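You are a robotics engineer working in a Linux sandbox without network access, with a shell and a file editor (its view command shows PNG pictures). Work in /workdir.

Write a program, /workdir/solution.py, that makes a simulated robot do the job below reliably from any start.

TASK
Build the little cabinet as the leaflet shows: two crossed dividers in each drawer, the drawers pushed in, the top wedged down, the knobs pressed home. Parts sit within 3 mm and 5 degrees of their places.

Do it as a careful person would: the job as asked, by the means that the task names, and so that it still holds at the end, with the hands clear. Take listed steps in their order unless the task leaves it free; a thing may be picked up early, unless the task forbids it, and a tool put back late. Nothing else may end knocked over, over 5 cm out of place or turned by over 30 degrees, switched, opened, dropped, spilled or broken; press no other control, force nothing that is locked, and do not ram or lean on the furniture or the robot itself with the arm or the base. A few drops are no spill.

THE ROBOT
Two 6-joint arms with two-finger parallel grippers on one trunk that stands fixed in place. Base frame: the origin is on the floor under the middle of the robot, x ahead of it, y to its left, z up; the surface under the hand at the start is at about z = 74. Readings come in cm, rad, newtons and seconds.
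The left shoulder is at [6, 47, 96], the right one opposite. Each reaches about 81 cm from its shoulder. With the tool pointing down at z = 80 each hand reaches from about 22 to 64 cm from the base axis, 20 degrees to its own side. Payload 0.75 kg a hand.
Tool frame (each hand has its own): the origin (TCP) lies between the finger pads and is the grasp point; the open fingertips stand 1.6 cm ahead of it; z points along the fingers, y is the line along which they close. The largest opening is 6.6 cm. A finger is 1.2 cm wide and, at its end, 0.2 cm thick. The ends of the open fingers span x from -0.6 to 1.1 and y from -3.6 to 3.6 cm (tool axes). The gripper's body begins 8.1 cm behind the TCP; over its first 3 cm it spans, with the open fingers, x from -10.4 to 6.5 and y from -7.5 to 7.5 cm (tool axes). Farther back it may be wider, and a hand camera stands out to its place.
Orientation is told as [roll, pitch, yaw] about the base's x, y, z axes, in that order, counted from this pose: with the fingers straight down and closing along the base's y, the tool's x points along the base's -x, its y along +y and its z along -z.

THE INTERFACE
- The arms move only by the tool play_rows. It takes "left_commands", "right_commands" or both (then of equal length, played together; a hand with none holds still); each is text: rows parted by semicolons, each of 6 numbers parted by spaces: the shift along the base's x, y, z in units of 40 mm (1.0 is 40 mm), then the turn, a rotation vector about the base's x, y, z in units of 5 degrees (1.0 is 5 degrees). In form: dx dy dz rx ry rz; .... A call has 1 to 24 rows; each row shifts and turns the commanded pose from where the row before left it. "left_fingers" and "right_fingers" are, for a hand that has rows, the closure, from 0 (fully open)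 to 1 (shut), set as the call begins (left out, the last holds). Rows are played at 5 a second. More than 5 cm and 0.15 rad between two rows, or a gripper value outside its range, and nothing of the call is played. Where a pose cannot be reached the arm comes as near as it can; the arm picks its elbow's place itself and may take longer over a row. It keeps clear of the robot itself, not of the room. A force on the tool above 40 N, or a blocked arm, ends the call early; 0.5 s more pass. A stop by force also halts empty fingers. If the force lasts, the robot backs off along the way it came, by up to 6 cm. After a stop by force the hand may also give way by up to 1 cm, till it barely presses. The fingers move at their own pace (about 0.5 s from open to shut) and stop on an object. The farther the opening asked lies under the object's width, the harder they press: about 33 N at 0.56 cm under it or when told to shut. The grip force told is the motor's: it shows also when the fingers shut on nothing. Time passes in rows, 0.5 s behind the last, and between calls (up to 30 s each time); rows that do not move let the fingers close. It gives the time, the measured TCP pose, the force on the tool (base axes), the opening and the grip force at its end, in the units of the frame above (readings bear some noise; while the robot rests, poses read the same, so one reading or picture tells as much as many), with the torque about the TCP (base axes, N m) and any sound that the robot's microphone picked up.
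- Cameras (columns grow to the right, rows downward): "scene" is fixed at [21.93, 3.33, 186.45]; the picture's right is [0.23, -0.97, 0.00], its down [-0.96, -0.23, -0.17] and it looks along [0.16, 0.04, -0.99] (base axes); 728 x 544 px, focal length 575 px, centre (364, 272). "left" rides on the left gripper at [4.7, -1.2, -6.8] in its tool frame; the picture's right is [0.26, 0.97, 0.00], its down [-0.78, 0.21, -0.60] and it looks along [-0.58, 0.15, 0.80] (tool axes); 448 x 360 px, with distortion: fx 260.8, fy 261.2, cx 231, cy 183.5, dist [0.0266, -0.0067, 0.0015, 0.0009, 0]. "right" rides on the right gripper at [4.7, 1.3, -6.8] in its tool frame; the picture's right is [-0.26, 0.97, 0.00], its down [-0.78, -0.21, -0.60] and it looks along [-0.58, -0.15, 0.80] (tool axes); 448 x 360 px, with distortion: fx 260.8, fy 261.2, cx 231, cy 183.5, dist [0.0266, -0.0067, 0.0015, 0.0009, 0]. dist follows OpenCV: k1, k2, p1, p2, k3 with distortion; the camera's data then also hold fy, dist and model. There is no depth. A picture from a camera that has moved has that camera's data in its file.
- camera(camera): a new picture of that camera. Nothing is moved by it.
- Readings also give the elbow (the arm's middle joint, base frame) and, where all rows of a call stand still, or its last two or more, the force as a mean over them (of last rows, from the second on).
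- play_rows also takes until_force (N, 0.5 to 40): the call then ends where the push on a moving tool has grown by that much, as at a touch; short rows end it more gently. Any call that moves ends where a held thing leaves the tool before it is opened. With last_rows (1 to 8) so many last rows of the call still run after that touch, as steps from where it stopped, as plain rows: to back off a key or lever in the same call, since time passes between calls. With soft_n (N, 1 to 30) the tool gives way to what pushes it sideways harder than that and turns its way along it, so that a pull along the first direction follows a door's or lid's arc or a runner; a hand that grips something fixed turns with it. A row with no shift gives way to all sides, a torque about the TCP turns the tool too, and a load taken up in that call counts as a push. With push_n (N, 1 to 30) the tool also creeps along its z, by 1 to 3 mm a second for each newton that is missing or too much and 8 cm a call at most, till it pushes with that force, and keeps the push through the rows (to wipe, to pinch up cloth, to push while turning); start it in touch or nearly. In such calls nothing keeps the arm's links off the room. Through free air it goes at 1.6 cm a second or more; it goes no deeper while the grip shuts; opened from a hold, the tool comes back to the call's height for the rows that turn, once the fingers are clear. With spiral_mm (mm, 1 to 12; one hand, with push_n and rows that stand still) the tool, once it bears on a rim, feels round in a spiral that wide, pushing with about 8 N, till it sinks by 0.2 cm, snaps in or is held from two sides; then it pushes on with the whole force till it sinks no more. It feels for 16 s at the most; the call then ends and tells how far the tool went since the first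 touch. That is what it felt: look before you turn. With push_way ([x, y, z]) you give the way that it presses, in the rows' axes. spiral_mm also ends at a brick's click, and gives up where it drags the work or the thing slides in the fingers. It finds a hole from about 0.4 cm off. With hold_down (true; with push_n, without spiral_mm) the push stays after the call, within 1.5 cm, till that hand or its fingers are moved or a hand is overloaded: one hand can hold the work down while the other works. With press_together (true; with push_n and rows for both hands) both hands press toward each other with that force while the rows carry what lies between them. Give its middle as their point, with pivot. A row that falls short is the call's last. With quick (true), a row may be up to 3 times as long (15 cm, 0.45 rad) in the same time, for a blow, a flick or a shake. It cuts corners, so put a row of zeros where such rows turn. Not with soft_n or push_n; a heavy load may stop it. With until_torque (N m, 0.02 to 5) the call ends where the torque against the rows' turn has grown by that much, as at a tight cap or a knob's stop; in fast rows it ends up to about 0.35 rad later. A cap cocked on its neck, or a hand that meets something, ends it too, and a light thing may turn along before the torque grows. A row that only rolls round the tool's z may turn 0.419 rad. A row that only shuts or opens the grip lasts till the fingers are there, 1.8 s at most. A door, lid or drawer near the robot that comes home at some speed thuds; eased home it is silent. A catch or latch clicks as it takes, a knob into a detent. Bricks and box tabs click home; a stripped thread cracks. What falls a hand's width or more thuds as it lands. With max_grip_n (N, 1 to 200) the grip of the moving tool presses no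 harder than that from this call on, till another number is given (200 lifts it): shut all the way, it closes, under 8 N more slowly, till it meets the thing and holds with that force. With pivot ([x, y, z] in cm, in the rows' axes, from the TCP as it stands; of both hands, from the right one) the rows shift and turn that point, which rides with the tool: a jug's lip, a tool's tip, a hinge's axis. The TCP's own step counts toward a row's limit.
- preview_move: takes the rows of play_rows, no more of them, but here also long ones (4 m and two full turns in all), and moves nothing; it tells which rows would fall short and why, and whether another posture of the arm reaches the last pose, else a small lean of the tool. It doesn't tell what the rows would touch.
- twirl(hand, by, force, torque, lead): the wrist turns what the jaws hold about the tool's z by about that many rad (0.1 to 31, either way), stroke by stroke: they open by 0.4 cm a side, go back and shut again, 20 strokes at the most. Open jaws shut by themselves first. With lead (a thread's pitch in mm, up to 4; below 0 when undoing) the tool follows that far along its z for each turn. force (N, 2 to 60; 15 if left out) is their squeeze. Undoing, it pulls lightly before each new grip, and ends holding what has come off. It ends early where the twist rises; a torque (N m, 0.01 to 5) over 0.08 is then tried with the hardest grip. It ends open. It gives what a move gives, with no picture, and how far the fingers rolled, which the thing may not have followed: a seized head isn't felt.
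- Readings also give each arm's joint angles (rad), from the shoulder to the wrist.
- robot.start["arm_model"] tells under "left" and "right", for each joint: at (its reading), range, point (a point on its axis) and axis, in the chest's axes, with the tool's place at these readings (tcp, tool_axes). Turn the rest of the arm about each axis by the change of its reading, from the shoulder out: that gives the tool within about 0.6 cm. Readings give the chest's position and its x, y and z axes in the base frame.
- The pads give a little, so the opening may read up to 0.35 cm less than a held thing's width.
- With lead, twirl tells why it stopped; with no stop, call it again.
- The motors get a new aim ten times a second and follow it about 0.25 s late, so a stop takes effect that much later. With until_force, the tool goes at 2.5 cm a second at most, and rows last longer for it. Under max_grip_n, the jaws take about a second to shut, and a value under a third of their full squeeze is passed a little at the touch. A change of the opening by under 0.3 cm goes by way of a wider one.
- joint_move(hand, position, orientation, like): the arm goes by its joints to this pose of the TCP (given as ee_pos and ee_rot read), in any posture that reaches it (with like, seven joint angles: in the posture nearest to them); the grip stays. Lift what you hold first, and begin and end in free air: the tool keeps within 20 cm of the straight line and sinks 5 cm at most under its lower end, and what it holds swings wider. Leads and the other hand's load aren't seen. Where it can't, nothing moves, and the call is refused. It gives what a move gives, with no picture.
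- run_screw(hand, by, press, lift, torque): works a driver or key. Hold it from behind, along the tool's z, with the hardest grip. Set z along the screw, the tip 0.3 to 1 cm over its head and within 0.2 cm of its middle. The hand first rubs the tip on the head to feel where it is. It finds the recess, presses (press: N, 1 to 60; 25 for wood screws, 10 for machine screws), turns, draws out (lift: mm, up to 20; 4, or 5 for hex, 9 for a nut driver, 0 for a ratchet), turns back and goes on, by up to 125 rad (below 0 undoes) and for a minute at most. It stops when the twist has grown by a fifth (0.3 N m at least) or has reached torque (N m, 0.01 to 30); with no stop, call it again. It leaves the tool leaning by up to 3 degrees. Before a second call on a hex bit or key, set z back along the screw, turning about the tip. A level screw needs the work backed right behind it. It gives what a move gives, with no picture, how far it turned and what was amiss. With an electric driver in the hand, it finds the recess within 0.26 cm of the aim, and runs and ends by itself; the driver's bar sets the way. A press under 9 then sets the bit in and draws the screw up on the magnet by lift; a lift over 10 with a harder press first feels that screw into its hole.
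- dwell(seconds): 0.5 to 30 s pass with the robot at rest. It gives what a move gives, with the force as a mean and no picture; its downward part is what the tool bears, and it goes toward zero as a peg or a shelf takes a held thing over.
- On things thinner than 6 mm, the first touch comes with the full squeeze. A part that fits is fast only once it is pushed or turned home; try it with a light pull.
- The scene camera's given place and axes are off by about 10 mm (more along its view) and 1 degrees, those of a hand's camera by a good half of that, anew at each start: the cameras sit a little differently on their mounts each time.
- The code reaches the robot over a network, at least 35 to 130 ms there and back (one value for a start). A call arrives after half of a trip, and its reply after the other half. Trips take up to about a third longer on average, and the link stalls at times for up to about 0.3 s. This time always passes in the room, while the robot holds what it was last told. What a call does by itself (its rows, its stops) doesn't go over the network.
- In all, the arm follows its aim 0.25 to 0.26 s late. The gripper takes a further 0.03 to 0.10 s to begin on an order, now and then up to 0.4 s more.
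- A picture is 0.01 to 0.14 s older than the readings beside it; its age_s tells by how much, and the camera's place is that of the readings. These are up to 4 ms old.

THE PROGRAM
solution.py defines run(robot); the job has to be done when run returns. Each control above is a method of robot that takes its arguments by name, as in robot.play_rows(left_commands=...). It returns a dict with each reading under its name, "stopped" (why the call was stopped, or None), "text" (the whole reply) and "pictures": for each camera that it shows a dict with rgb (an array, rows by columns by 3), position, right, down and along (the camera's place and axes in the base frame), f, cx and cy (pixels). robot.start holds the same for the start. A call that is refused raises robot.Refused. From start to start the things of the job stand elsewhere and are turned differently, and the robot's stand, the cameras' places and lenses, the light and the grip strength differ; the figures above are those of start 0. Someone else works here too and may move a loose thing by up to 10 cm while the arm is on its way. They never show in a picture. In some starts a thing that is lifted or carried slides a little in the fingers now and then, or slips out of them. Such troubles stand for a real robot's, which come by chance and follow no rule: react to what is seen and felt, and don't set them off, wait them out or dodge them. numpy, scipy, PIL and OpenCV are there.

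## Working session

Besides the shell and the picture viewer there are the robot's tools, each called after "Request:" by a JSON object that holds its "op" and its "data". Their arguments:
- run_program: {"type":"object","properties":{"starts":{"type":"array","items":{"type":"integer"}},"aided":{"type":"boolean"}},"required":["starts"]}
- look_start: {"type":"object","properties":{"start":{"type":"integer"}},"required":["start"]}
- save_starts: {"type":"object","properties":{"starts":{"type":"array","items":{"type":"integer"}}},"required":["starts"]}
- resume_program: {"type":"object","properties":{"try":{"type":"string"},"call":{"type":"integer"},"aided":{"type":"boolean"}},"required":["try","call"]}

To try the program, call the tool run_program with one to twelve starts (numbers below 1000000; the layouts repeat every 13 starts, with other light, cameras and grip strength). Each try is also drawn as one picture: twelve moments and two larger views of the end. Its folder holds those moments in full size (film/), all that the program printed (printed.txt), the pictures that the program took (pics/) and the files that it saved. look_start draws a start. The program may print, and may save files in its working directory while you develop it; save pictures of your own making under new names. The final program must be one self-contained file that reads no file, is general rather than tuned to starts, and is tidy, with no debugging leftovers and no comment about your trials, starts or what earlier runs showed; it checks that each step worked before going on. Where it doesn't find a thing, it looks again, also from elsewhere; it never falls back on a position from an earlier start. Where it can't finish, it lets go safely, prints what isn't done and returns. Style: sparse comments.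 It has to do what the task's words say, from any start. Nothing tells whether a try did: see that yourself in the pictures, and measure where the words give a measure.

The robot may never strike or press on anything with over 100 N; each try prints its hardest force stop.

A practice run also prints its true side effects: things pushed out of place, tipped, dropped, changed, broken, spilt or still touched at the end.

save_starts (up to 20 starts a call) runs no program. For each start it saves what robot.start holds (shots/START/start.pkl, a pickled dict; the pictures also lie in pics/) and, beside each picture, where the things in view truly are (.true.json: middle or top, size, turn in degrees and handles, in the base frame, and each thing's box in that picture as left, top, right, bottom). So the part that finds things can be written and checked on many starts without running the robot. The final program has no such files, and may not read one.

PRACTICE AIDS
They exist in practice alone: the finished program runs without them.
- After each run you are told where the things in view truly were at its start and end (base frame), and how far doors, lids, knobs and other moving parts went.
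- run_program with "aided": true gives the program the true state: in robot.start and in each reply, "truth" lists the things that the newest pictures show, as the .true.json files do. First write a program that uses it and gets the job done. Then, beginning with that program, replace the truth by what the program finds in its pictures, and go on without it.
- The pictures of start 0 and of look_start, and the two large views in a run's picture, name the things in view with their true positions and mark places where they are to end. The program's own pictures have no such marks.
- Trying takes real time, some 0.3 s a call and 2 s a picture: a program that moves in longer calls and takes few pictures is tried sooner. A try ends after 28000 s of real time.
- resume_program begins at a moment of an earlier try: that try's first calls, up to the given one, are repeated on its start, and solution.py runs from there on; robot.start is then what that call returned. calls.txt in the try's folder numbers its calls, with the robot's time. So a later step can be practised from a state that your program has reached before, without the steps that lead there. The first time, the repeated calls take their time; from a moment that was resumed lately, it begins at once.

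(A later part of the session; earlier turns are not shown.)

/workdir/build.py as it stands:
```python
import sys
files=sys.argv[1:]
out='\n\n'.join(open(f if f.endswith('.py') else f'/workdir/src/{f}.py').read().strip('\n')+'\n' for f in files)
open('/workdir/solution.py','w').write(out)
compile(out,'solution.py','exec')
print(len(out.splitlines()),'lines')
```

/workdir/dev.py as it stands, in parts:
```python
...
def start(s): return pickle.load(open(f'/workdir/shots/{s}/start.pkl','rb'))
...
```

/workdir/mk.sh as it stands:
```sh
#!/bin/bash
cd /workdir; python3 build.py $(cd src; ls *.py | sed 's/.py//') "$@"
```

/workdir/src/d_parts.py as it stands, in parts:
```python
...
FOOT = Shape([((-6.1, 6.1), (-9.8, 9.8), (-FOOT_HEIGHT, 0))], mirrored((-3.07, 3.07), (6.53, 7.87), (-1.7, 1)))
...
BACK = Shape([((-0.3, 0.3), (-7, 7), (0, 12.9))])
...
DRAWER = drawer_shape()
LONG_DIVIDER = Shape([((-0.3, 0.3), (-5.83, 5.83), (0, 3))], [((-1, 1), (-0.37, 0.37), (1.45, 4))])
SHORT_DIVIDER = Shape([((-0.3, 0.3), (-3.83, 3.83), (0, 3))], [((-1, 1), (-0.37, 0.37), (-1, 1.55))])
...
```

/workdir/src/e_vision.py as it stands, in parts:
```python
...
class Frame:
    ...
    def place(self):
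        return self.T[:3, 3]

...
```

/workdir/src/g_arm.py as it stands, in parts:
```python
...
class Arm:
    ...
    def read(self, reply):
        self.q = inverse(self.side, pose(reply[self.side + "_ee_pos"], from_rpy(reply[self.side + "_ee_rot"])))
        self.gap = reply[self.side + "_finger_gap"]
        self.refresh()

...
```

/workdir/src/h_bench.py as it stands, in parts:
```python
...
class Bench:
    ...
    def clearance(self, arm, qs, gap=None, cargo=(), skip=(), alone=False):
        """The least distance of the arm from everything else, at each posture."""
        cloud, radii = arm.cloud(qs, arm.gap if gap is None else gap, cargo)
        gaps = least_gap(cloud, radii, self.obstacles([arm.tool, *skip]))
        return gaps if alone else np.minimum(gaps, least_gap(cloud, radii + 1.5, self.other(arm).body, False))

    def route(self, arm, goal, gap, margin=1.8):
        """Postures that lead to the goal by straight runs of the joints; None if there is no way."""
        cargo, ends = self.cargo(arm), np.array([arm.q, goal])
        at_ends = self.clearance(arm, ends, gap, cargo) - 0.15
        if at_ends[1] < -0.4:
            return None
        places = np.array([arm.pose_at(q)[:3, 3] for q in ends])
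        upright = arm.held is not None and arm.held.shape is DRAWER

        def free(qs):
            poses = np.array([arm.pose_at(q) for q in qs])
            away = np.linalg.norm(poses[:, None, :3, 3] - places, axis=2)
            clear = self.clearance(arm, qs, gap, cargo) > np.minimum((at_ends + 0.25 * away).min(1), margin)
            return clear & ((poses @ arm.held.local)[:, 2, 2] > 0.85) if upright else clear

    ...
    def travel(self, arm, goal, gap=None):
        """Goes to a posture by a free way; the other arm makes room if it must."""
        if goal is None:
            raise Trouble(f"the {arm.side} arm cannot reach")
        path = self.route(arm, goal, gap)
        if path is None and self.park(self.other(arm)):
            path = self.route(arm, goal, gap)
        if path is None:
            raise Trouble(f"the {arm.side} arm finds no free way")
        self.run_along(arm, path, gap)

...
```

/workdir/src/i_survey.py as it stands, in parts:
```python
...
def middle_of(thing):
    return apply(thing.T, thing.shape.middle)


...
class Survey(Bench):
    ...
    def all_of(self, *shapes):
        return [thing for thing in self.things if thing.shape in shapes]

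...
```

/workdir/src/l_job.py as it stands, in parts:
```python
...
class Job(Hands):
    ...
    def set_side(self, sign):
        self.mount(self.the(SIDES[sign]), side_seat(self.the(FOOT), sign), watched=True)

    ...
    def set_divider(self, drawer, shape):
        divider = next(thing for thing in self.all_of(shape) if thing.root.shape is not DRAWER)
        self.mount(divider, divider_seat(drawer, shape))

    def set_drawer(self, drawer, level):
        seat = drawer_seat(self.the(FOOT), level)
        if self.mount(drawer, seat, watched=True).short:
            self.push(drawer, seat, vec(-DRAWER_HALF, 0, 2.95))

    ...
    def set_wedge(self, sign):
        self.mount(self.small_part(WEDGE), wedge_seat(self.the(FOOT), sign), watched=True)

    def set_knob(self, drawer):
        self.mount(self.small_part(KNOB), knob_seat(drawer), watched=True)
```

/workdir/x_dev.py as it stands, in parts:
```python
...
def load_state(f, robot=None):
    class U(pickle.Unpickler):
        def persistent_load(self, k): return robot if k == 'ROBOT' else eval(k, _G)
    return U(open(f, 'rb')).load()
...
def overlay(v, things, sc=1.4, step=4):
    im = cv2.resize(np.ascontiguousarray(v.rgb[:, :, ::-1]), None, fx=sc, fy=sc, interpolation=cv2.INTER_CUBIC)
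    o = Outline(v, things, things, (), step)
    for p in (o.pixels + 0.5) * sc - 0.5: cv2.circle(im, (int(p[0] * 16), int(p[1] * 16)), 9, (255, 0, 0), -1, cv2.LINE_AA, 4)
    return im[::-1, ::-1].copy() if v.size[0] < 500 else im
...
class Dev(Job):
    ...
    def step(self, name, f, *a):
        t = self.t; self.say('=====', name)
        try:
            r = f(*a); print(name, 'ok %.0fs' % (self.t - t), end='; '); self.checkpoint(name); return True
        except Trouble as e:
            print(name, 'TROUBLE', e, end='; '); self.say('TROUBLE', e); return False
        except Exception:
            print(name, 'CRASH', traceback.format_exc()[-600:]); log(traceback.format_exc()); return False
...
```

```bash
cd /workdir && python3 - <<'EOF'
s=open('/workdir/src/h_bench.py').read()
s=s.replace("at_ends = self.clearance(arm, ends, gap, cargo) - 0.15","at_ends = np.minimum(self.clearance(arm, ends, gap, cargo) - 0.15, margin / 3)")
s=s.replace("(at_ends + 0.25 * away).min(1), margin)","(at_ends + margin * away / 8).min(1), margin)")
s=s.replace("""            path = self.route(arm, goal, gap)
        if path is None:
            raise""","""            path = self.route(arm, goal, gap)
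        path = path or self.route(arm, goal, gap, 1.0)
        if path is None:
            raise""")
open('/workdir/src/h_bench.py','w').write(s)
EOF
time python3 mock.py 2 2>&1 | tail -22
```

```text
    push drawer left cost 2.05 lean 30 short 0.0 tip [-5.3  0.2  2.7] z [ 0.5  0.  -0.9] x [-0.6  0.7 -0.4]
   drawer cpu 2.0 sim 37
     drawer left cost 1.17 lean 0 short 2.0 tip [-4.   1.9  1.6] z [ 0.  0. -1.] x [ 0. -1.  0.]
    push drawer left cost 0.89 lean 60 short 0.0 tip [-5.1  0.   2.5] z [ 0.9  0.  -0.5] x [-0.5 -0.  -0.9]
   drawer cpu 1.7 sim 38
     drawer left cost 0.53 lean 10 short 0.0 tip [-4.   1.7  1.6] z [ 0.  -0.2 -1. ] x [ 0.  -1.   0.2]
   drawer cpu 1.6 sim 30
     top right cost 0.84 lean 40 short 0.0 tip [0.  0.8 2.4] z [ 0.   0.6 -0.8] x [-0.   0.8  0.6]
   top cpu 0.3 sim 36
     wedge right cost 3.74 lean 36 short 0.0 tip [-1.5  0.   0.5] z [-0.6  0.  -0.8] x [ 0.8  0.  -0.6]
     wedge left cost 3.67 lean 18 short 1.2 tip [-1.5  0.   0.4] z [-0.3  0.  -1. ] x [-1.   0.   0.3]
   wedge cpu 5.9 sim 66
     wedge left cost 4.41 lean 36 short 0.0 tip [-1.5  0.   0.5] z [-0.6  0.  -0.8] x [ 0.8  0.  -0.6]
     wedge right cost 1.50 lean 18 short 1.2 tip [-1.5  0.   0.4] z [ 0.3  0.  -1. ] x [-1.   0.  -0.3]
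   wedge cpu 15.5 sim 62
     knob right cost 0.67 lean 35 short 0.0 tip [-0.9  0.1 -0.3] z [ 0.8  0.1 -0.6] x [-0.6  0.2 -0.8]
   knob cpu 6.9 sim 37
     knob right cost 0.62 lean 25 short 0.0 tip [-0.9  0.1 -0.2] z [ 0.9  0.1 -0.4] x [-0.4  0.2 -0.9]
   knob cpu 7.7 sim 37
     knob right cost 0.49 lean 25 short 0.0 tip [-0.9  0.1 -0.2] z [ 0.9  0.1 -0.4] x [-0.4  0.2 -0.9]
   knob cpu 3.4 sim 36
2 site [42.  6.] 0 sim 658 cpu 54 foot:l1.2 lefts:r1.4 right:r0.6 back:r2.1 longd:l0.9 short:l0.8 longd:l0.8 short:l0.8 longd:l1.2 short:l1.0 drawe:l2.0 pushd:l2.1 drawe:l1.2 pushd:l0.9 drawe:l0.5 top:r0.8 wedge:r3.7 wedge:l3.7 wedge:l4.4 wedge:r1.5 knob:r0.7 knob:r0.6 knob:r0.5
real	0m54.666s
user	0m54.405s
sys	0m0.680s
```

```bash
cd /workdir && (python3 mock.py -q 0 1 3 4 5 6 7 8 9 10 11 12 > /tmp/mock_all.txt 2>&1 &) ; cat > x3.py <<'EOF'
def dev_steps(j):
    if not hasattr(j, 'D'): j.D = sorted(j.all_of(DRAWER), key=lambda d: d.place[0])
    D = j.D
    S = [('foot', j.set_foot), ('sideL', lambda: j.set_side(1)), ('sideR', lambda: j.set_side(-1)), ('back', j.set_back)]
    S += [(f'div{k}{"ls"[i]}', lambda d=d, sh=sh: j.set_divider(d, sh)) for k, d in enumerate(D) for i, sh in enumerate((LONG_DIVIDER, SHORT_DIVIDER))]
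    S += [(f'drawer{k}', lambda k=k: j.set_drawer(D[k], k)) for k in range(3)] + [('top', j.set_top)]
    S += [(f'wedge{k}', lambda k=k: j.set_wedge(k)) for k in (1, -1)] + [(f'knob{k}', lambda d=d: j.set_knob(d)) for k, d in enumerate(D)]
    return S
def run(robot):
    cfg = json.load(open('/workdir/cfg.json'))
    if cfg.get('resume'):
        j = load_state(cfg['resume'], robot); j.n = 500
    else:
        j = Dev(robot)
        if not j.step('begin', j.begin): return
    S = dev_steps(j); names = [n for n, _ in S]
    for name, f in S[names.index(cfg.get('first', 'foot')):names.index(cfg.get('last', 'knob2')) + 1]:
        if not j.step(name, f): return
EOF
sed -i '1s/.*/import pickle, os, sys, time, traceback, io, json/' x_dev.py
echo '{"last":"top"}' > cfg.json; ./mk.sh x_dev.py x3.py
```

```text
2021 lines
```

Request:
{"op": "run_program", "data": {"starts": [2,4]}}

```text
start 2: the program ran to its end; ended at 143 s after 75 calls; force stops 0; side effects: cb right is still touched; picture: runs/012_start2/film.png
truly, at the start (base frame, cm): cabinet foot middle [45.1, 6.9, 75.1], turned -82.0 degrees; cabinet side middle [51.3, -7.9, 83.7], turned -90.0 degrees; cabinet side middle [51.3, -14.1, 83.7], turned -90.0 degrees; cabinet back middle [51.3, -19.7, 81.0], turned 0.0 degrees; cabinet top middle [34.2, -15.9, 76.0], turned -87.0 degrees; tusk wedge middle [62.3, -24.1, 74.6], turned 17.0 degrees; tusk wedge middle [62.6, 10.8, 74.6], turned -61.0 degrees; drawer box middle [31.8, 26.3, 75.8], turned -81.0 degrees; long divider middle [30.6, 44.0, 76.1], turned -90.0 degrees; short divider middle [35.0, 44.0, 76.1], turned -90.0 degrees; drawer box middle [44.8, 25.9, 75.8], turned -86.0 degrees; long divider middle [39.6, 44.0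, 76.1], turned -90.0 degrees; short divider middle [44.0, 44.0, 76.1], turned -90.0 degrees; drawer box middle [60.5, 27.6, 75.8], turned -91.0 degrees; long divider middle [48.6, 44.0, 76.1], turned -90.0 degrees; drawer knob middle [51.2, -41.8, 75.5], turned -105.0 degrees
truly, at the end (base frame, cm): cabinet foot middle [42.1, 5.8, 75.1], turned -91.0 degrees; cabinet side middle [42.2, 12.6, 83.7], turned -90.0 degrees; cabinet side middle [41.9, -0.9, 86.3], turned -91.0 degrees; cabinet back middle [51.3, -19.7, 81.0], turned 0.0 degrees; cabinet top middle [34.2, -15.9, 76.0], turned -87.0 degrees; tusk wedge middle [62.3, -24.1, 74.6], turned 17.0 degrees; tusk wedge middle [62.6, 10.8, 74.6], turned -61.0 degrees; drawer box middle [31.8, 26.3, 75.8], turned -81.0 degrees; long divider middle [30.6, 44.0, 76.1], turned -90.0 degrees; short divider middle [35.0, 44.0, 76.1], turned -90.0 degrees; drawer box middle [44.8, 25.9, 75.8], turned -86.0 degrees; long divider middle [39.6, 44.0, 76.1], turned -90.0 degrees; short divider middle [44.0, 44.0, 76.1], turned -90.0 degrees; drawer box middle [60.5, 27.6, 75.8], turned -91.0 degrees; long divider middle [48.6, 44.0, 76.1], turned -90.0 degrees; short divider middle [53.0, 44.0, 76.1], turned -90.0 degrees
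begin ok 67s; foot ok 21s; sideL ok 35s; sideR TROUBLE the foot is not where it was;

start 4: the program ran to its end; ended at 178 s after 96 calls; force stops 0; side effects: cb back is still touched; picture: runs/012_start4/film.png
truly, at the start (base frame, cm): cabinet foot middle [42.3, 7.9, 75.1], turned 63.0 degrees; cabinet side middle [51.3, -7.9, 83.7], turned -90.0 degrees; cabinet side middle [51.3, -14.1, 83.7], turned -90.0 degrees; cabinet back middle [51.3, -19.7, 81.0], turned 0.0 degrees; cabinet top middle [34.1, -15.0, 76.0], turned -90.0 degrees; tusk wedge middle [65.7, -19.2, 74.6], turned -130.0 degrees; tusk wedge middle [56.9, 3.7, 74.6], turned 7.0 degrees; drawer box middle [31.7, 29.1, 75.8], turned -96.0 degrees; long divider middle [30.6, 44.0, 76.1], turned -90.0 degrees; short divider middle [35.0, 44.0, 76.1], turned -90.0 degrees; drawer box middle [45.0, 27.7, 75.8], turned -89.0 degrees; long divider middle [39.6, 44.0, 76.1], turned -90.0 degrees; short divider middle [44.0, 44.0, 76.1], turned -90.0 degrees; drawer box middle [58.2, 27.5, 75.8], turned -90.0 degrees; long divider middle [48.6, 44.0, 76.1], turned -90.0 degrees; short divider middle [53.0, 44.0, 76.1], turned -90.0 degrees
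truly, at the end (base frame, cm): cabinet foot middle [41.8, 6.8, 75.1], turned 89.0 degrees; cabinet side middle [41.9, 13.6, 83.7], turned -91.0 degrees; cabinet side middle [41.7, -0.1, 83.7], turned -91.0 degrees; cabinet back middle [46.5, 6.4, 95.0], turned 88.0 degrees; cabinet top middle [34.1, -15.0, 76.0], turned -90.0 degrees; tusk wedge middle [65.7, -19.2, 74.6], turned -130.0 degrees; tusk wedge middle [56.9, 3.7, 74.6], turned 7.0 degrees; drawer box middle [31.7, 29.1, 75.8], turned -96.0 degrees; long divider middle [30.6, 44.0, 76.1], turned -90.0 degrees; short divider middle [35.0, 44.0, 76.1], turned -90.0 degrees; drawer box middle [45.0, 27.7, 75.8], turned -89.0 degrees; long divider middle [39.6, 44.0, 76.1], turned -90.0 degrees; short divider middle [44.0, 44.0, 76.1], turned -90.0 degrees; drawer box middle [58.2, 27.5, 75.8], turned -90.0 degrees; long divider middle [48.6, 44.0, 76.1], turned -90.0 degrees; short divider middle [53.0, 44.0, 76.1], turned -90.0 degrees
begin ok 62s; foot ok 22s; sideL ok 36s; sideR ok 34s; back TROUBLE the back is not where it was;
```

```bash
cd /workdir && tail -22 runs/012_start2/log.txt | cut -c1-230; echo; tail -32 runs/012_start4/log.txt | cut -c1-230; cat /tmp/mock_all.txt
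```

```text
   82 c38    look 15L 0.0s drawer 0.52(0.2) drawer 0.62(0.2) drawer 0.56(0.2) foot 0.80(0.3)
   82 c38      in hand mm [-0.27  0.1  -0.03] deg [-0.47  0.19 -0.08] gap 1.92
   89 c45    look 16L 0.2s drawer 0.78(0.4) drawer 0.63(0.4) drawer 0.76(0.5) foot 0.72(0.8)
   89 c45   ===== sideL
   89 c45   GRASP left side right cost 1.36 lean 50 short 0.0 tip [ 0.    0.77 14.26] z [ 0.    0.77 -0.64] x [-0.    0.64  0.77]
   95 c48    look 17R 0.1s drawer 0.73(0.1) top 0.94(0.1) foot 0.81(0.2) panel_ra 0.99(0.1) left_sid 0.77(0.2) right_si 0.90(0.1) back 0.86(0.1)
   99 c50     closed gap 3.91 grip 31.4
  109 c54    look 18R 0.3s drawer 0.88(0.1) drawer 0.91(0.1) drawer 0.70(0.0) foot 0.99(0.1) left_sid 0.78(1.0) divider_ 0.58(0.1) long_div 0.99(0.1)
  109 c54      in hand mm [ 0.24 -0.05  1.11] deg [-0.2  -0.04 -0.03] gap 3.91
  115 c56    look 19L 0.2s drawer 0.81(0.1) drawer 0.84(0.2) drawer 0.52(0.1) foot 0.85(0.1) left_sid 0.71(0.4) right_si 0.69(0.2)
  118 c59      lag 0.83 (depth 1.50) beside mm [-0.6  -0.75  0.  ] turn deg [-0.02 -0.07  0.06] F [-1.7 -0.1  0.9] gap 3.91
  118 c59      lag 0.83 (depth 1.50) beside mm [-0.6  -0.75  0.  ] turn deg [-0.02 -0.07  0.06] F [-1.7 -0.1  0.9] gap 3.91
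  119 c60      lag 0.01 (depth 1.50) beside mm [-0.14  0.02  0.  ] turn deg [ 0.29 -0.23 -0.14] F [0.3 0.4 2.6] gap 3.91
  123 c64    look 20R 0.2s drawer 0.90(0.1) drawer 0.91(0.1) drawer 0.69(0.1) foot 0.86(0.2) left_sid 0.79(0.6) divider_ 0.67(0.1)
  123 c64   ===== sideR
  123 c64   GRASP right side right cost 0.55 lean 20 short 0.0 tip [ 0.    0.34 13.96] z [ 0.    0.34 -0.94] x [ 0.   -0.94 -0.34]
  132 c67    look 21R 0.2s drawer 0.77(0.1) drawer 0.68(0.1) top 0.94(0.1) foot 0.84(0.1) left_sid 0.76(0.4) right_si 0.78(0.4) divider_ 0.68(0.1) long_div 0.71(0.1)
  138 c72     closed gap 3.94 grip 30.7
  142 c75    look 22R 0.3s drawer 0.62(0.1) left_sid 0.84(0.3) right_si 0.70(1.1) long_div 0.86(0.1) short_di 0.79(0.1)
  142 c75    look 23R 0.2s drawer 0.60(0.0) left_sid 0.88(0.7) right_si 0.70(0.0) long_div 0.87(0.0) short_di 0.79(0.0)
  142 c75    look 24R 0.5s drawer 0.62(0.0) left_sid 0.88(0.1) right_si 0.70(0.0) long_div 0.87(0.0) short_di 0.79(0.0)
  142 c75   TROUBLE the foot is not where it was

   77 c37      in hand mm [0.37 0.12 0.39] deg [-0.37  0.15 -0.13] gap 1.93
   84 c45    look 16L 0.2s drawer 0.54(0.2) drawer 0.70(0.2) foot 0.78(0.9)
   84 c45   ===== sideL
   84 c45   GRASP left side right cost 1.66 lean 50 short 0.0 tip [ 0.    0.77 14.26] z [ 0.    0.77 -0.64] x [-0.    0.64  0.77]
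   91 c48    look 17R 0.1s drawer 0.53(0.2) top 0.98(0.2) foot 0.92(0.3) panel_ra 0.97(0.3) left_sid 0.83(0.4) right_si 0.73(0.3) back 0.83(0.2)
   95 c51     closed gap 3.92 grip 32.9
  105 c55    look 18R 0.4s drawer 0.84(0.1) drawer 0.61(0.1) drawer 0.81(0.0) foot 0.97(0.3) left_sid 0.81(1.0) divider_ 0.84(0.0) long_div 0.94(0.0)
  105 c55      in hand mm [-0.92 -0.29  1.22] deg [ 0.07 -0.3   0.08] gap 3.92
  111 c57    look 19L 0.2s drawer 0.77(0.3) drawer 0.82(0.2) drawer 0.80(0.3) top 0.82(0.2) foot 0.91(0.3) panel_ra 0.87(0.2) left_sid 0.74(0.8) right_si 0.58(0.2) block 0.65(0.2)
  115 c61      lag 0.97 (depth 1.50) beside mm [-0.17  0.41  0.  ] turn deg [ 0.11  0.02 -0.11] F [-1.5 -1.4 -0.7] gap 3.92
  115 c61      lag 0.97 (depth 1.50) beside mm [-0.17  0.41  0.  ] turn deg [ 0.11  0.02 -0.11] F [-1.5 -1.4 -0.7] gap 3.92
  116 c62      lag 0.01 (depth 1.50) beside mm [0.78 0.48 0.  ] turn deg [ 0.06 -0.07 -0.4 ] F [-0.2  0.3  1. ] gap 3.92
  120 c66    look 20R 0.2s drawer 0.87(0.1) drawer 0.64(0.1) drawer 0.81(0.0) foot 0.96(0.1) left_sid 0.82(1.0) divider_ 0.91(0.1)
  120 c66   ===== sideR
  120 c66   GRASP right side right cost 0.60 lean 20 short 0.0 tip [ 0.    0.34 13.96] z [ 0.    0.34 -0.94] x [-0.    0.94  0.34]
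  123 c68    look 21R 0.2s top 0.93(0.2) foot 0.99(0.1) panel_ra 0.98(0.3) right_si 0.92(0.4) back 0.87(0.4) block 0.72(0.2)
  126 c70     closed gap 3.93 grip 32.6
  130 c73    look 22R 0.3s top 0.79(0.2) foot 0.98(0.2) panel_ra 0.91(0.1) right_si 0.76(0.9) back 0.82(0.1) block 0.73(0.1)
  130 c73      in hand mm [-0.48 -0.38  0.56] deg [-0.06  0.23 -0.32] gap 3.93
  145 c77    look 23L 0.1s drawer 0.52(0.1) drawer 0.66(0.1) top 0.88(0.1) foot 0.85(0.3) panel_ra 0.79(0.1) left_sid 0.54(0.4) right_si 0.86(0.3)
  148 c80      lag 1.03 (depth 1.50) beside mm [ 0.18 -0.31  0.  ] turn deg [-0.14 -0.13 -0.06] F [0.2 0.7 0.9] gap 3.93
  148 c80      lag 1.03 (depth 1.50) beside mm [ 0.18 -0.31  0.  ] turn deg [-0.14 -0.13 -0.06] F [0.2 0.7 0.9] gap 3.93
  150 c81      lag 0.02 (depth 1.50) beside mm [ 0.28 -0.12  0.  ] turn deg [-0.1  -0.13  0.27] F [-0.8  0.4  2.5] gap 3.93
  153 c85    look 24R 0.4s top 0.80(0.0) foot 0.97(0.1) panel_ra 0.95(0.0) right_si 0.88(0.7) back 0.73(0.0) block 0.62(0.1)
  153 c85   ===== back
  153 c85   GRASP back right cost 2.46 lean 50 short 2.8 tip [ 0.   -0.73 11.46] z [ 0.    0.77 -0.64] x [ 0.   -0.64 -0.77]
  161 c88    look 25R 0.1s back 0.75(0.2)
  166 c92     closed gap 0.5 grip 32.8
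  178 c96    look 26R 0.3s drawer 0.99(0.0) left_sid 0.89(0.3) back 0.41(5.8) divider_ 0.65(0.0) long_div 0.85(0.0) short_di 0.86(0.0) long_div 0.90(0.1) short_di 0.97(0.0) long_div 0.92(0.0)
  178 c96    look 27R 0.3s drawer 0.99(0.0) left_sid 0.91(0.6) back 0.43(1.3) divider_ 0.65(0.0) long_div 0.85(0.0) short_di 0.86(0.0) long_div 0.90(0.0) short_di 0.98(0.0) long_div 0.91(0.0)
  178 c96    look 28R 0.3s drawer 0.99(0.0) left_sid 0.92(0.3) back 0.43(0.1) divider_ 0.66(0.0) long_div 0.85(0.0) short_di 0.86(0.0) long_div 0.90(0.0) short_di 0.98(0.0) long_div 0.91(0.0)
  178 c96   TROUBLE the back is not where it was
  !! back no grip brings the back to its place
0 site [49.  5.] 0 sim 75 cpu 4 foot:l1.3 lefts:l1.8 right:r0.7
1 site [45.  2.] -10 sim 632 cpu 26 foot:r1.6 lefts:r1.2 right:r0.6 back:r1.8 longd:l0.8 short:l0.8 longd:l0.8 short:l0.8 longd:l2.5 short:l1.3 drawe:l2.0 pushd:l1.1 drawe:l1.2 pushd:l0.9 drawe:l0.7 top:r0.8 wedge:r1.9 wedge:l1.6 wedge:r1.6 knob:r2.7 knob:r0.6 knob:r0.5
3 site [42.  3.] 0 sim 643 cpu 32 foot:l1.3 lefts:r1.0 right:r0.5 back:r1.9 longd:l0.8 short:l0.8 longd:l0.8 short:l0.7 longd:l1.5 short:l1.1 drawe:l2.0 pushd:l2.1 drawe:l1.2 pushd:l0.9 drawe:l0.6 top:r0.7 wedge:r1.9 wedge:l1.8 wedge:r1.5 knob:r1.7 knob:r1.1 knob:r0.5 knob:r0.5
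  !! wedge no grip brings the wedge to its place
4 site [42.  7.] 0 sim 409 cpu 29 foot:l1.2 lefts:r1.6 right:r0.6 back:r2.4 longd:l0.9 short:l0.8 longd:l0.8 short:l0.8 longd:l0.9 short:l0.9 drawe:l2.0 pushd:l2.1 drawe:l1.2 pushd:l0.9 drawe:l0.5 top:r0.9
  !! wedge no grip brings the wedge to its place
5 site [42.  7.] 0 sim 414 cpu 30 foot:l1.2 lefts:r1.6 right:r0.6 back:r2.4 longd:l0.9 short:l0.8 longd:l0.8 short:l0.8 longd:l0.9 short:l0.9 drawe:l2.0 pushd:l2.1 drawe:l1.2 pushd:l0.9 drawe:l0.5 top:r0.9
  !! drawer no grip brings the drawer to its place
6 site [41.  1.] 10 sim 268 cpu 6 foot:l1.3 lefts:r0.9 right:r0.5 back:r1.9 longd:l0.9 short:l0.8 longd:l0.8 short:l0.8 longd:l1.0 short:l1.0
  !! div no grip brings the long divider to its place
7 site [42.  2.] 0 sim 203 cpu 4 foot:l1.3 lefts:r1.0 right:r0.6 back:r1.8 longd:l0.8 short:l0.8 longd:l0.8 short:l0.8
8 site [45.  0.] 0 sim 620 cpu 33 foot:l1.7 lefts:r1.0 right:r0.5 back:r1.9 longd:l0.9 short:l0.8 longd:l0.8 short:l0.8 longd:l0.9 short:l0.9 drawe:l2.2 pushd:l1.4 drawe:l1.2 pushd:l0.9 drawe:l0.5 top:r0.7 wedge:r1.9 wedge:l1.5 wedge:r1.5 knob:r0.5 knob:r0.5 knob:r0.4
  !! drawer no grip brings the drawer to its place
9 site [42.  2.] 0 sim 246 cpu 6 foot:l1.2 lefts:r0.9 right:r0.5 back:r1.8 longd:l0.9 short:l0.8 longd:l0.8 short:l0.8 longd:l0.8 short:l0.8
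  !! back no grip brings the back to its place
10 site [48.  5.] 0 sim 75 cpu 3 foot:l1.3 lefts:l1.8 right:r0.7
  !! back no grip brings the back to its place
11 site [42. 11.] 0 sim 86 cpu 5 foot:l1.2 lefts:l1.2 right:r0.7
  !! back no grip brings the back to its place
12 site [43. 12.] -10 sim 95 cpu 6 foot:l1.4 lefts:l2.4 right:r1.0
```

```bash
cd /workdir && python3 - <<'EOF'
import cv2,numpy as np
fs=['runs/012_start2/o022a.jpg','runs/012_start4/o022a.jpg','runs/012_start4/o025a.jpg','runs/012_start4/o026a.jpg']
ims=[cv2.imread(f) for f in fs]
cv2.imwrite('v/a.png',np.vstack([np.hstack(ims[:2]),np.hstack(ims[2:])]))
EOF
```

```text
(no output)
```

View /workdir/v/a.png

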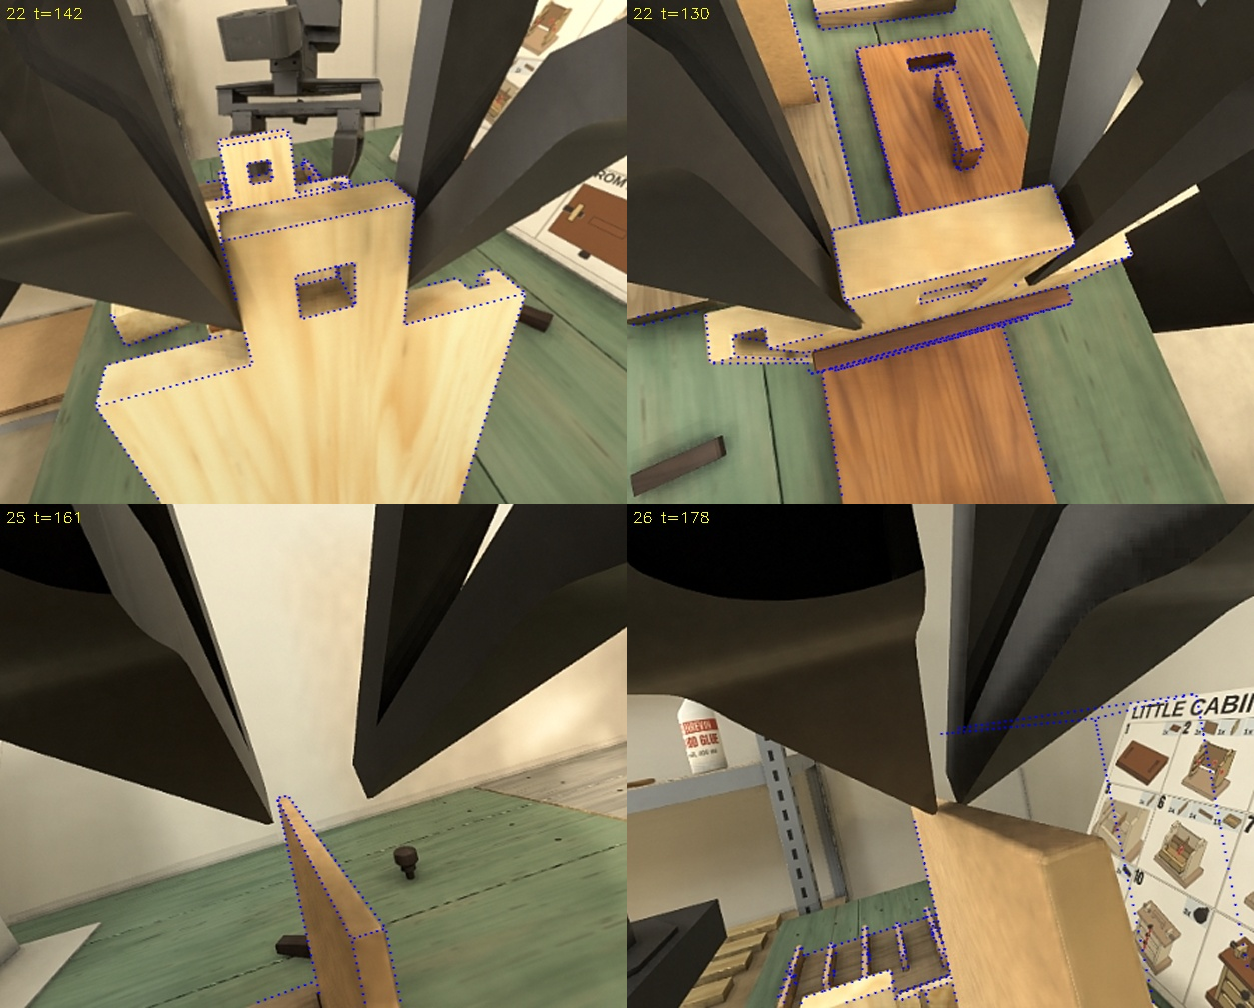

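```bash
cd /workdir && sed -n '86,100p' runs/012_start4/calls.txt | cut -c1-200; cat > t17.py <<'EOF'
exec(open('/workdir/dev.py').read())
j=load_state('runs/012_start4/k026.pkl')
b=j.the(BACK);print(middle_of(b),b.T, j.right.tool.T, j.right.gap, j.the(FOOT).T)
v=j.views[0]
cv2.imwrite('v/b.png',overlay(v,j.things))
EOF
python3 t17.py; ls runs/012_start4/film
```

```text
86 160.0 s play_rows
87 160.8 s play_rows
88 160.9 s camera
89 162.8 s play_rows
90 163.6 s play_rows
91 164.3 s play_rows
92 165.5 s play_rows
93 167.3 s play_rows
94 173.2 s play_rows
95 178.4 s play_rows
96 178.4 s camera
[46.76  7.11 96.91] [[ 1.    0.01  0.   46.75]
 [-0.01  1.   -0.    7.12]
 [-0.    0.    1.   90.46]
 [ 0.    0.    0.    1.  ]] [[ -0.    -1.     0.    46.75]
 [ -0.64   0.01   0.77   5.48]
 [ -0.77   0.    -0.64 103.09]
 [  0.     0.     0.     1.  ]] 0.49 [[ 1.    0.01 -0.   42.08]
 [-0.01  1.    0.    6.95]
 [ 0.   -0.    1.   76.19]
 [ 0.    0.    0.    1.  ]]
00_0s.png
01_11s.png
02_36s.png
03_52s.png
04_62s.png
05_75s.png
06_95s.png
07_111s.png
08_123s.png
09_137s.png
10_163s.png
11_178s.png
```

View /workdir/runs/012_start4/film.png

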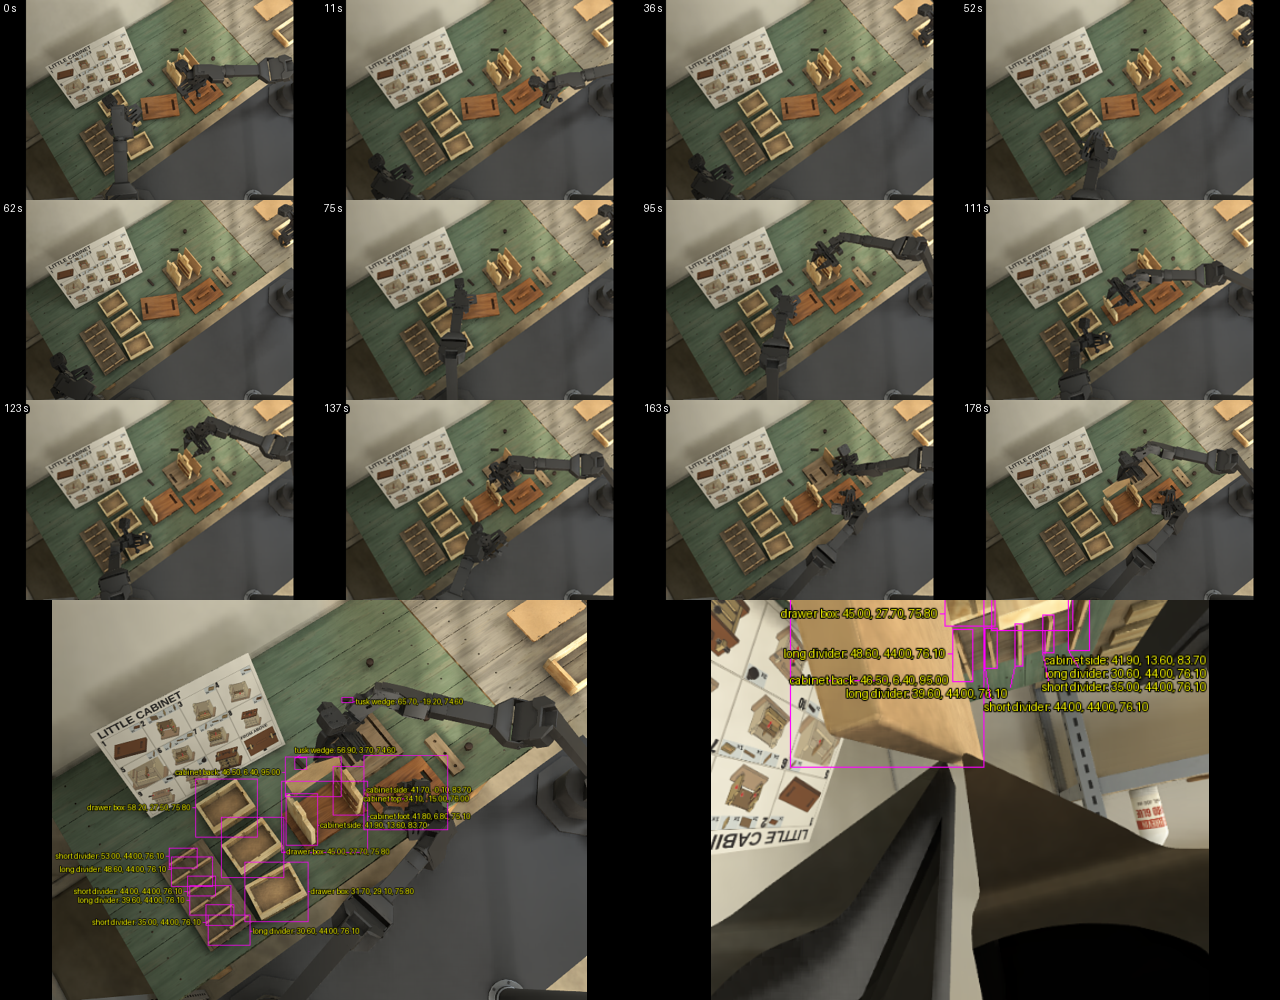

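```bash
cd /workdir && cat > x4.py <<'EOF'
def run(robot):
    r = robot.camera(camera='right'); r2 = robot.camera(camera='scene')
    print(robot.start['right_ee_pos'], robot.start['right_ee_rot'], robot.start['right_finger_gap'])
    print([t for x in (r, r2) for t in x.get('truth', []) if 'back' in str(t.get('name'))][:1])
    print(robot.start['text'][-400:])
EOF
cp x4.py solution.py
```

```text
(no output)
```

Request:
{"op": "resume_program", "data": {"try": "012_start4", "call": 93, "aided": true}}

```text
start 4: the program ran to its end; ended at 167 s after 2 calls; force stops 0; side effects: cb back is still touched; picture: runs/013_start4/film.png
truly, at the start (base frame, cm): cabinet foot middle [42.3, 7.9, 75.1], turned 63.0 degrees; cabinet side middle [51.3, -7.9, 83.7], turned -90.0 degrees; cabinet side middle [51.3, -14.1, 83.7], turned -90.0 degrees; cabinet back middle [51.3, -19.7, 81.0], turned 0.0 degrees; cabinet top middle [34.1, -15.0, 76.0], turned -90.0 degrees; tusk wedge middle [65.7, -19.2, 74.6], turned -130.0 degrees; tusk wedge middle [56.9, 3.7, 74.6], turned 7.0 degrees; drawer box middle [31.7, 29.1, 75.8], turned -96.0 degrees; long divider middle [30.6, 44.0, 76.1], turned -90.0 degrees; short divider middle [35.0, 44.0, 76.1], turned -90.0 degrees; drawer box middle [45.0, 27.7, 75.8], turned -89.0 degrees; long divider middle [39.6, 44.0, 76.1], turned -90.0 degrees; short divider middle [44.0, 44.0, 76.1], turned -90.0 degrees; drawer box middle [58.2, 27.5, 75.8], turned -90.0 degrees; long divider middle [48.6, 44.0, 76.1], turned -90.0 degrees; short divider middle [53.0, 44.0, 76.1], turned -90.0 degrees
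truly, at the end (base frame, cm): cabinet foot middle [41.8, 6.8, 75.1], turned 89.0 degrees; cabinet side middle [41.9, 13.6, 83.7], turned -91.0 degrees; cabinet side middle [41.7, -0.1, 83.7], turned -91.0 degrees; cabinet back middle [51.2, -19.7, 81.8], turned 0.0 degrees; cabinet top middle [34.1, -15.0, 76.0], turned -90.0 degrees; tusk wedge middle [65.7, -19.2, 74.6], turned -130.0 degrees; tusk wedge middle [56.9, 3.7, 74.6], turned 7.0 degrees; drawer box middle [31.7, 29.1, 75.8], turned -96.0 degrees; long divider middle [30.6, 44.0, 76.1], turned -90.0 degrees; short divider middle [35.0, 44.0, 76.1], turned -90.0 degrees; drawer box middle [45.0, 27.7, 75.8], turned -89.0 degrees; long divider middle [39.6, 44.0, 76.1], turned -90.0 degrees; short divider middle [44.0, 44.0, 76.1], turned -90.0 degrees; drawer box middle [58.2, 27.5, 75.8], turned -90.0 degrees; long divider middle [48.6, 44.0, 76.1], turned -90.0 degrees; short divider middle [53.0, 44.0, 76.1], turned -90.0 degrees
[50.79, -19.75, 90.39] [-0.002, -0.92, 0.012] 0.5
[{'name': 'cabinet back', 'centre': [51.2, -19.7, 81.8], 'size': [14.0, 0.6, 12.9], 'yaw': 0.0, 'tilt': 8, 'foot_top_z': [74.5, 89.1]}]
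0.92, 0.012]
right_ft_force: [0.4, -0.4, -2.8]
right_ft_torque: [0.03, -0.04, 0.01]
right_finger_gap: 0.5
right_gripper_force: 32.5
right_joint angles: [0.754, 0.377, 0.0, 1.888, -1.4, 0.578, 1.874]
right_elbow: [18.06, -35.86, 121.82]
right joints allow a turn about the tool's z of: [1.222, -4.887]
chest position: [0.0, -0.01, 95.99]
chest axes: [[1.0, 0.0, 0.0], [0.0, 1.0, 0.0], [0.0, 0.0, 1.0]]
```

Request:
{"op": "resume_program", "data": {"try": "012_start4", "call": 92, "aided": true}}

```text
start 4: the program ran to its end; ended at 166 s after 2 calls; force stops 0; side effects: cb back is still touched; picture: runs/014_start4/film.png
truly, at the start (base frame, cm): cabinet foot middle [42.3, 7.9, 75.1], turned 63.0 degrees; cabinet side middle [51.3, -7.9, 83.7], turned -90.0 degrees; cabinet side middle [51.3, -14.1, 83.7], turned -90.0 degrees; cabinet back middle [51.3, -19.7, 81.0], turned 0.0 degrees; cabinet top middle [34.1, -15.0, 76.0], turned -90.0 degrees; tusk wedge middle [65.7, -19.2, 74.6], turned -130.0 degrees; tusk wedge middle [56.9, 3.7, 74.6], turned 7.0 degrees; drawer box middle [31.7, 29.1, 75.8], turned -96.0 degrees; long divider middle [30.6, 44.0, 76.1], turned -90.0 degrees; short divider middle [35.0, 44.0, 76.1], turned -90.0 degrees; drawer box middle [45.0, 27.7, 75.8], turned -89.0 degrees; long divider middle [39.6, 44.0, 76.1], turned -90.0 degrees; short divider middle [44.0, 44.0, 76.1], turned -90.0 degrees; drawer box middle [58.2, 27.5, 75.8], turned -90.0 degrees; long divider middle [48.6, 44.0, 76.1], turned -90.0 degrees; short divider middle [53.0, 44.0, 76.1], turned -90.0 degrees
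truly, at the end (base frame, cm): cabinet foot middle [41.8, 6.8, 75.1], turned 89.0 degrees; cabinet side middle [41.9, 13.6, 83.7], turned -91.0 degrees; cabinet side middle [41.7, -0.1, 83.7], turned -91.0 degrees; cabinet back middle [51.3, -19.8, 81.0], turned 0.0 degrees; cabinet top middle [34.1, -15.0, 76.0], turned -90.0 degrees; tusk wedge middle [65.7, -19.2, 74.6], turned -130.0 degrees; tusk wedge middle [56.9, 3.7, 74.6], turned 7.0 degrees; drawer box middle [31.7, 29.1, 75.8], turned -96.0 degrees; long divider middle [30.6, 44.0, 76.1], turned -90.0 degrees; short divider middle [35.0, 44.0, 76.1], turned -90.0 degrees; drawer box middle [45.0, 27.7, 75.8], turned -89.0 degrees; long divider middle [39.6, 44.0, 76.1], turned -90.0 degrees; short divider middle [44.0, 44.0, 76.1], turned -90.0 degrees; drawer box middle [58.2, 27.5, 75.8], turned -90.0 degrees; long divider middle [48.6, 44.0, 76.1], turned -90.0 degrees; short divider middle [53.0, 44.0, 76.1], turned -90.0 degrees
[50.75, -19.78, 87.75] [0.002, -0.92, 0.009] 0.53
[{'name': 'cabinet back', 'centre': [51.3, -19.8, 81.0], 'size': [14.0, 0.6, 12.9], 'yaw': 0.0, 'tilt': 2, 'foot_top_z': [74.5, 87.4]}]
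0.4]
right_mean force: [-0.97, -0.72, 0.33]
right_ft_torque: [0.04, -0.07, 0.05]
right_finger_gap: 0.53
right_gripper_force: 33.6
right_joint angles: [0.752, 0.433, 0.0, 1.906, -1.517, 0.569, 2.014]
right_elbow: [19.16, -34.43, 120.78]
right joints allow a turn about the tool's z of: [1.047, -5.061]
chest position: [0.0, -0.01, 95.99]
chest axes: [[1.0, 0.0, 0.0], [0.0, 1.0, 0.0], [0.0, 0.0, 1.0]]
```

```bash
cd /workdir && ls runs/014_start4/pics runs/013_start4/pics; python3 - <<'EOF'
import cv2,numpy as np,glob
fs=[sorted(glob.glob(f'runs/{r}_start4/pics/*right.png'))[-1] for r in ('014','013')]
ims=[cv2.resize(cv2.imread(f)[::-1,::-1],None,fx=1.4,fy=1.4) for f in fs]
cv2.imwrite('v/a.png',np.hstack(ims))
EOF
```

```text
runs/013_start4/pics:
116_right.json
116_right.png
117_scene.json
117_scene.png

runs/014_start4/pics:
115_right.json
115_right.png
116_scene.json
116_scene.png
```

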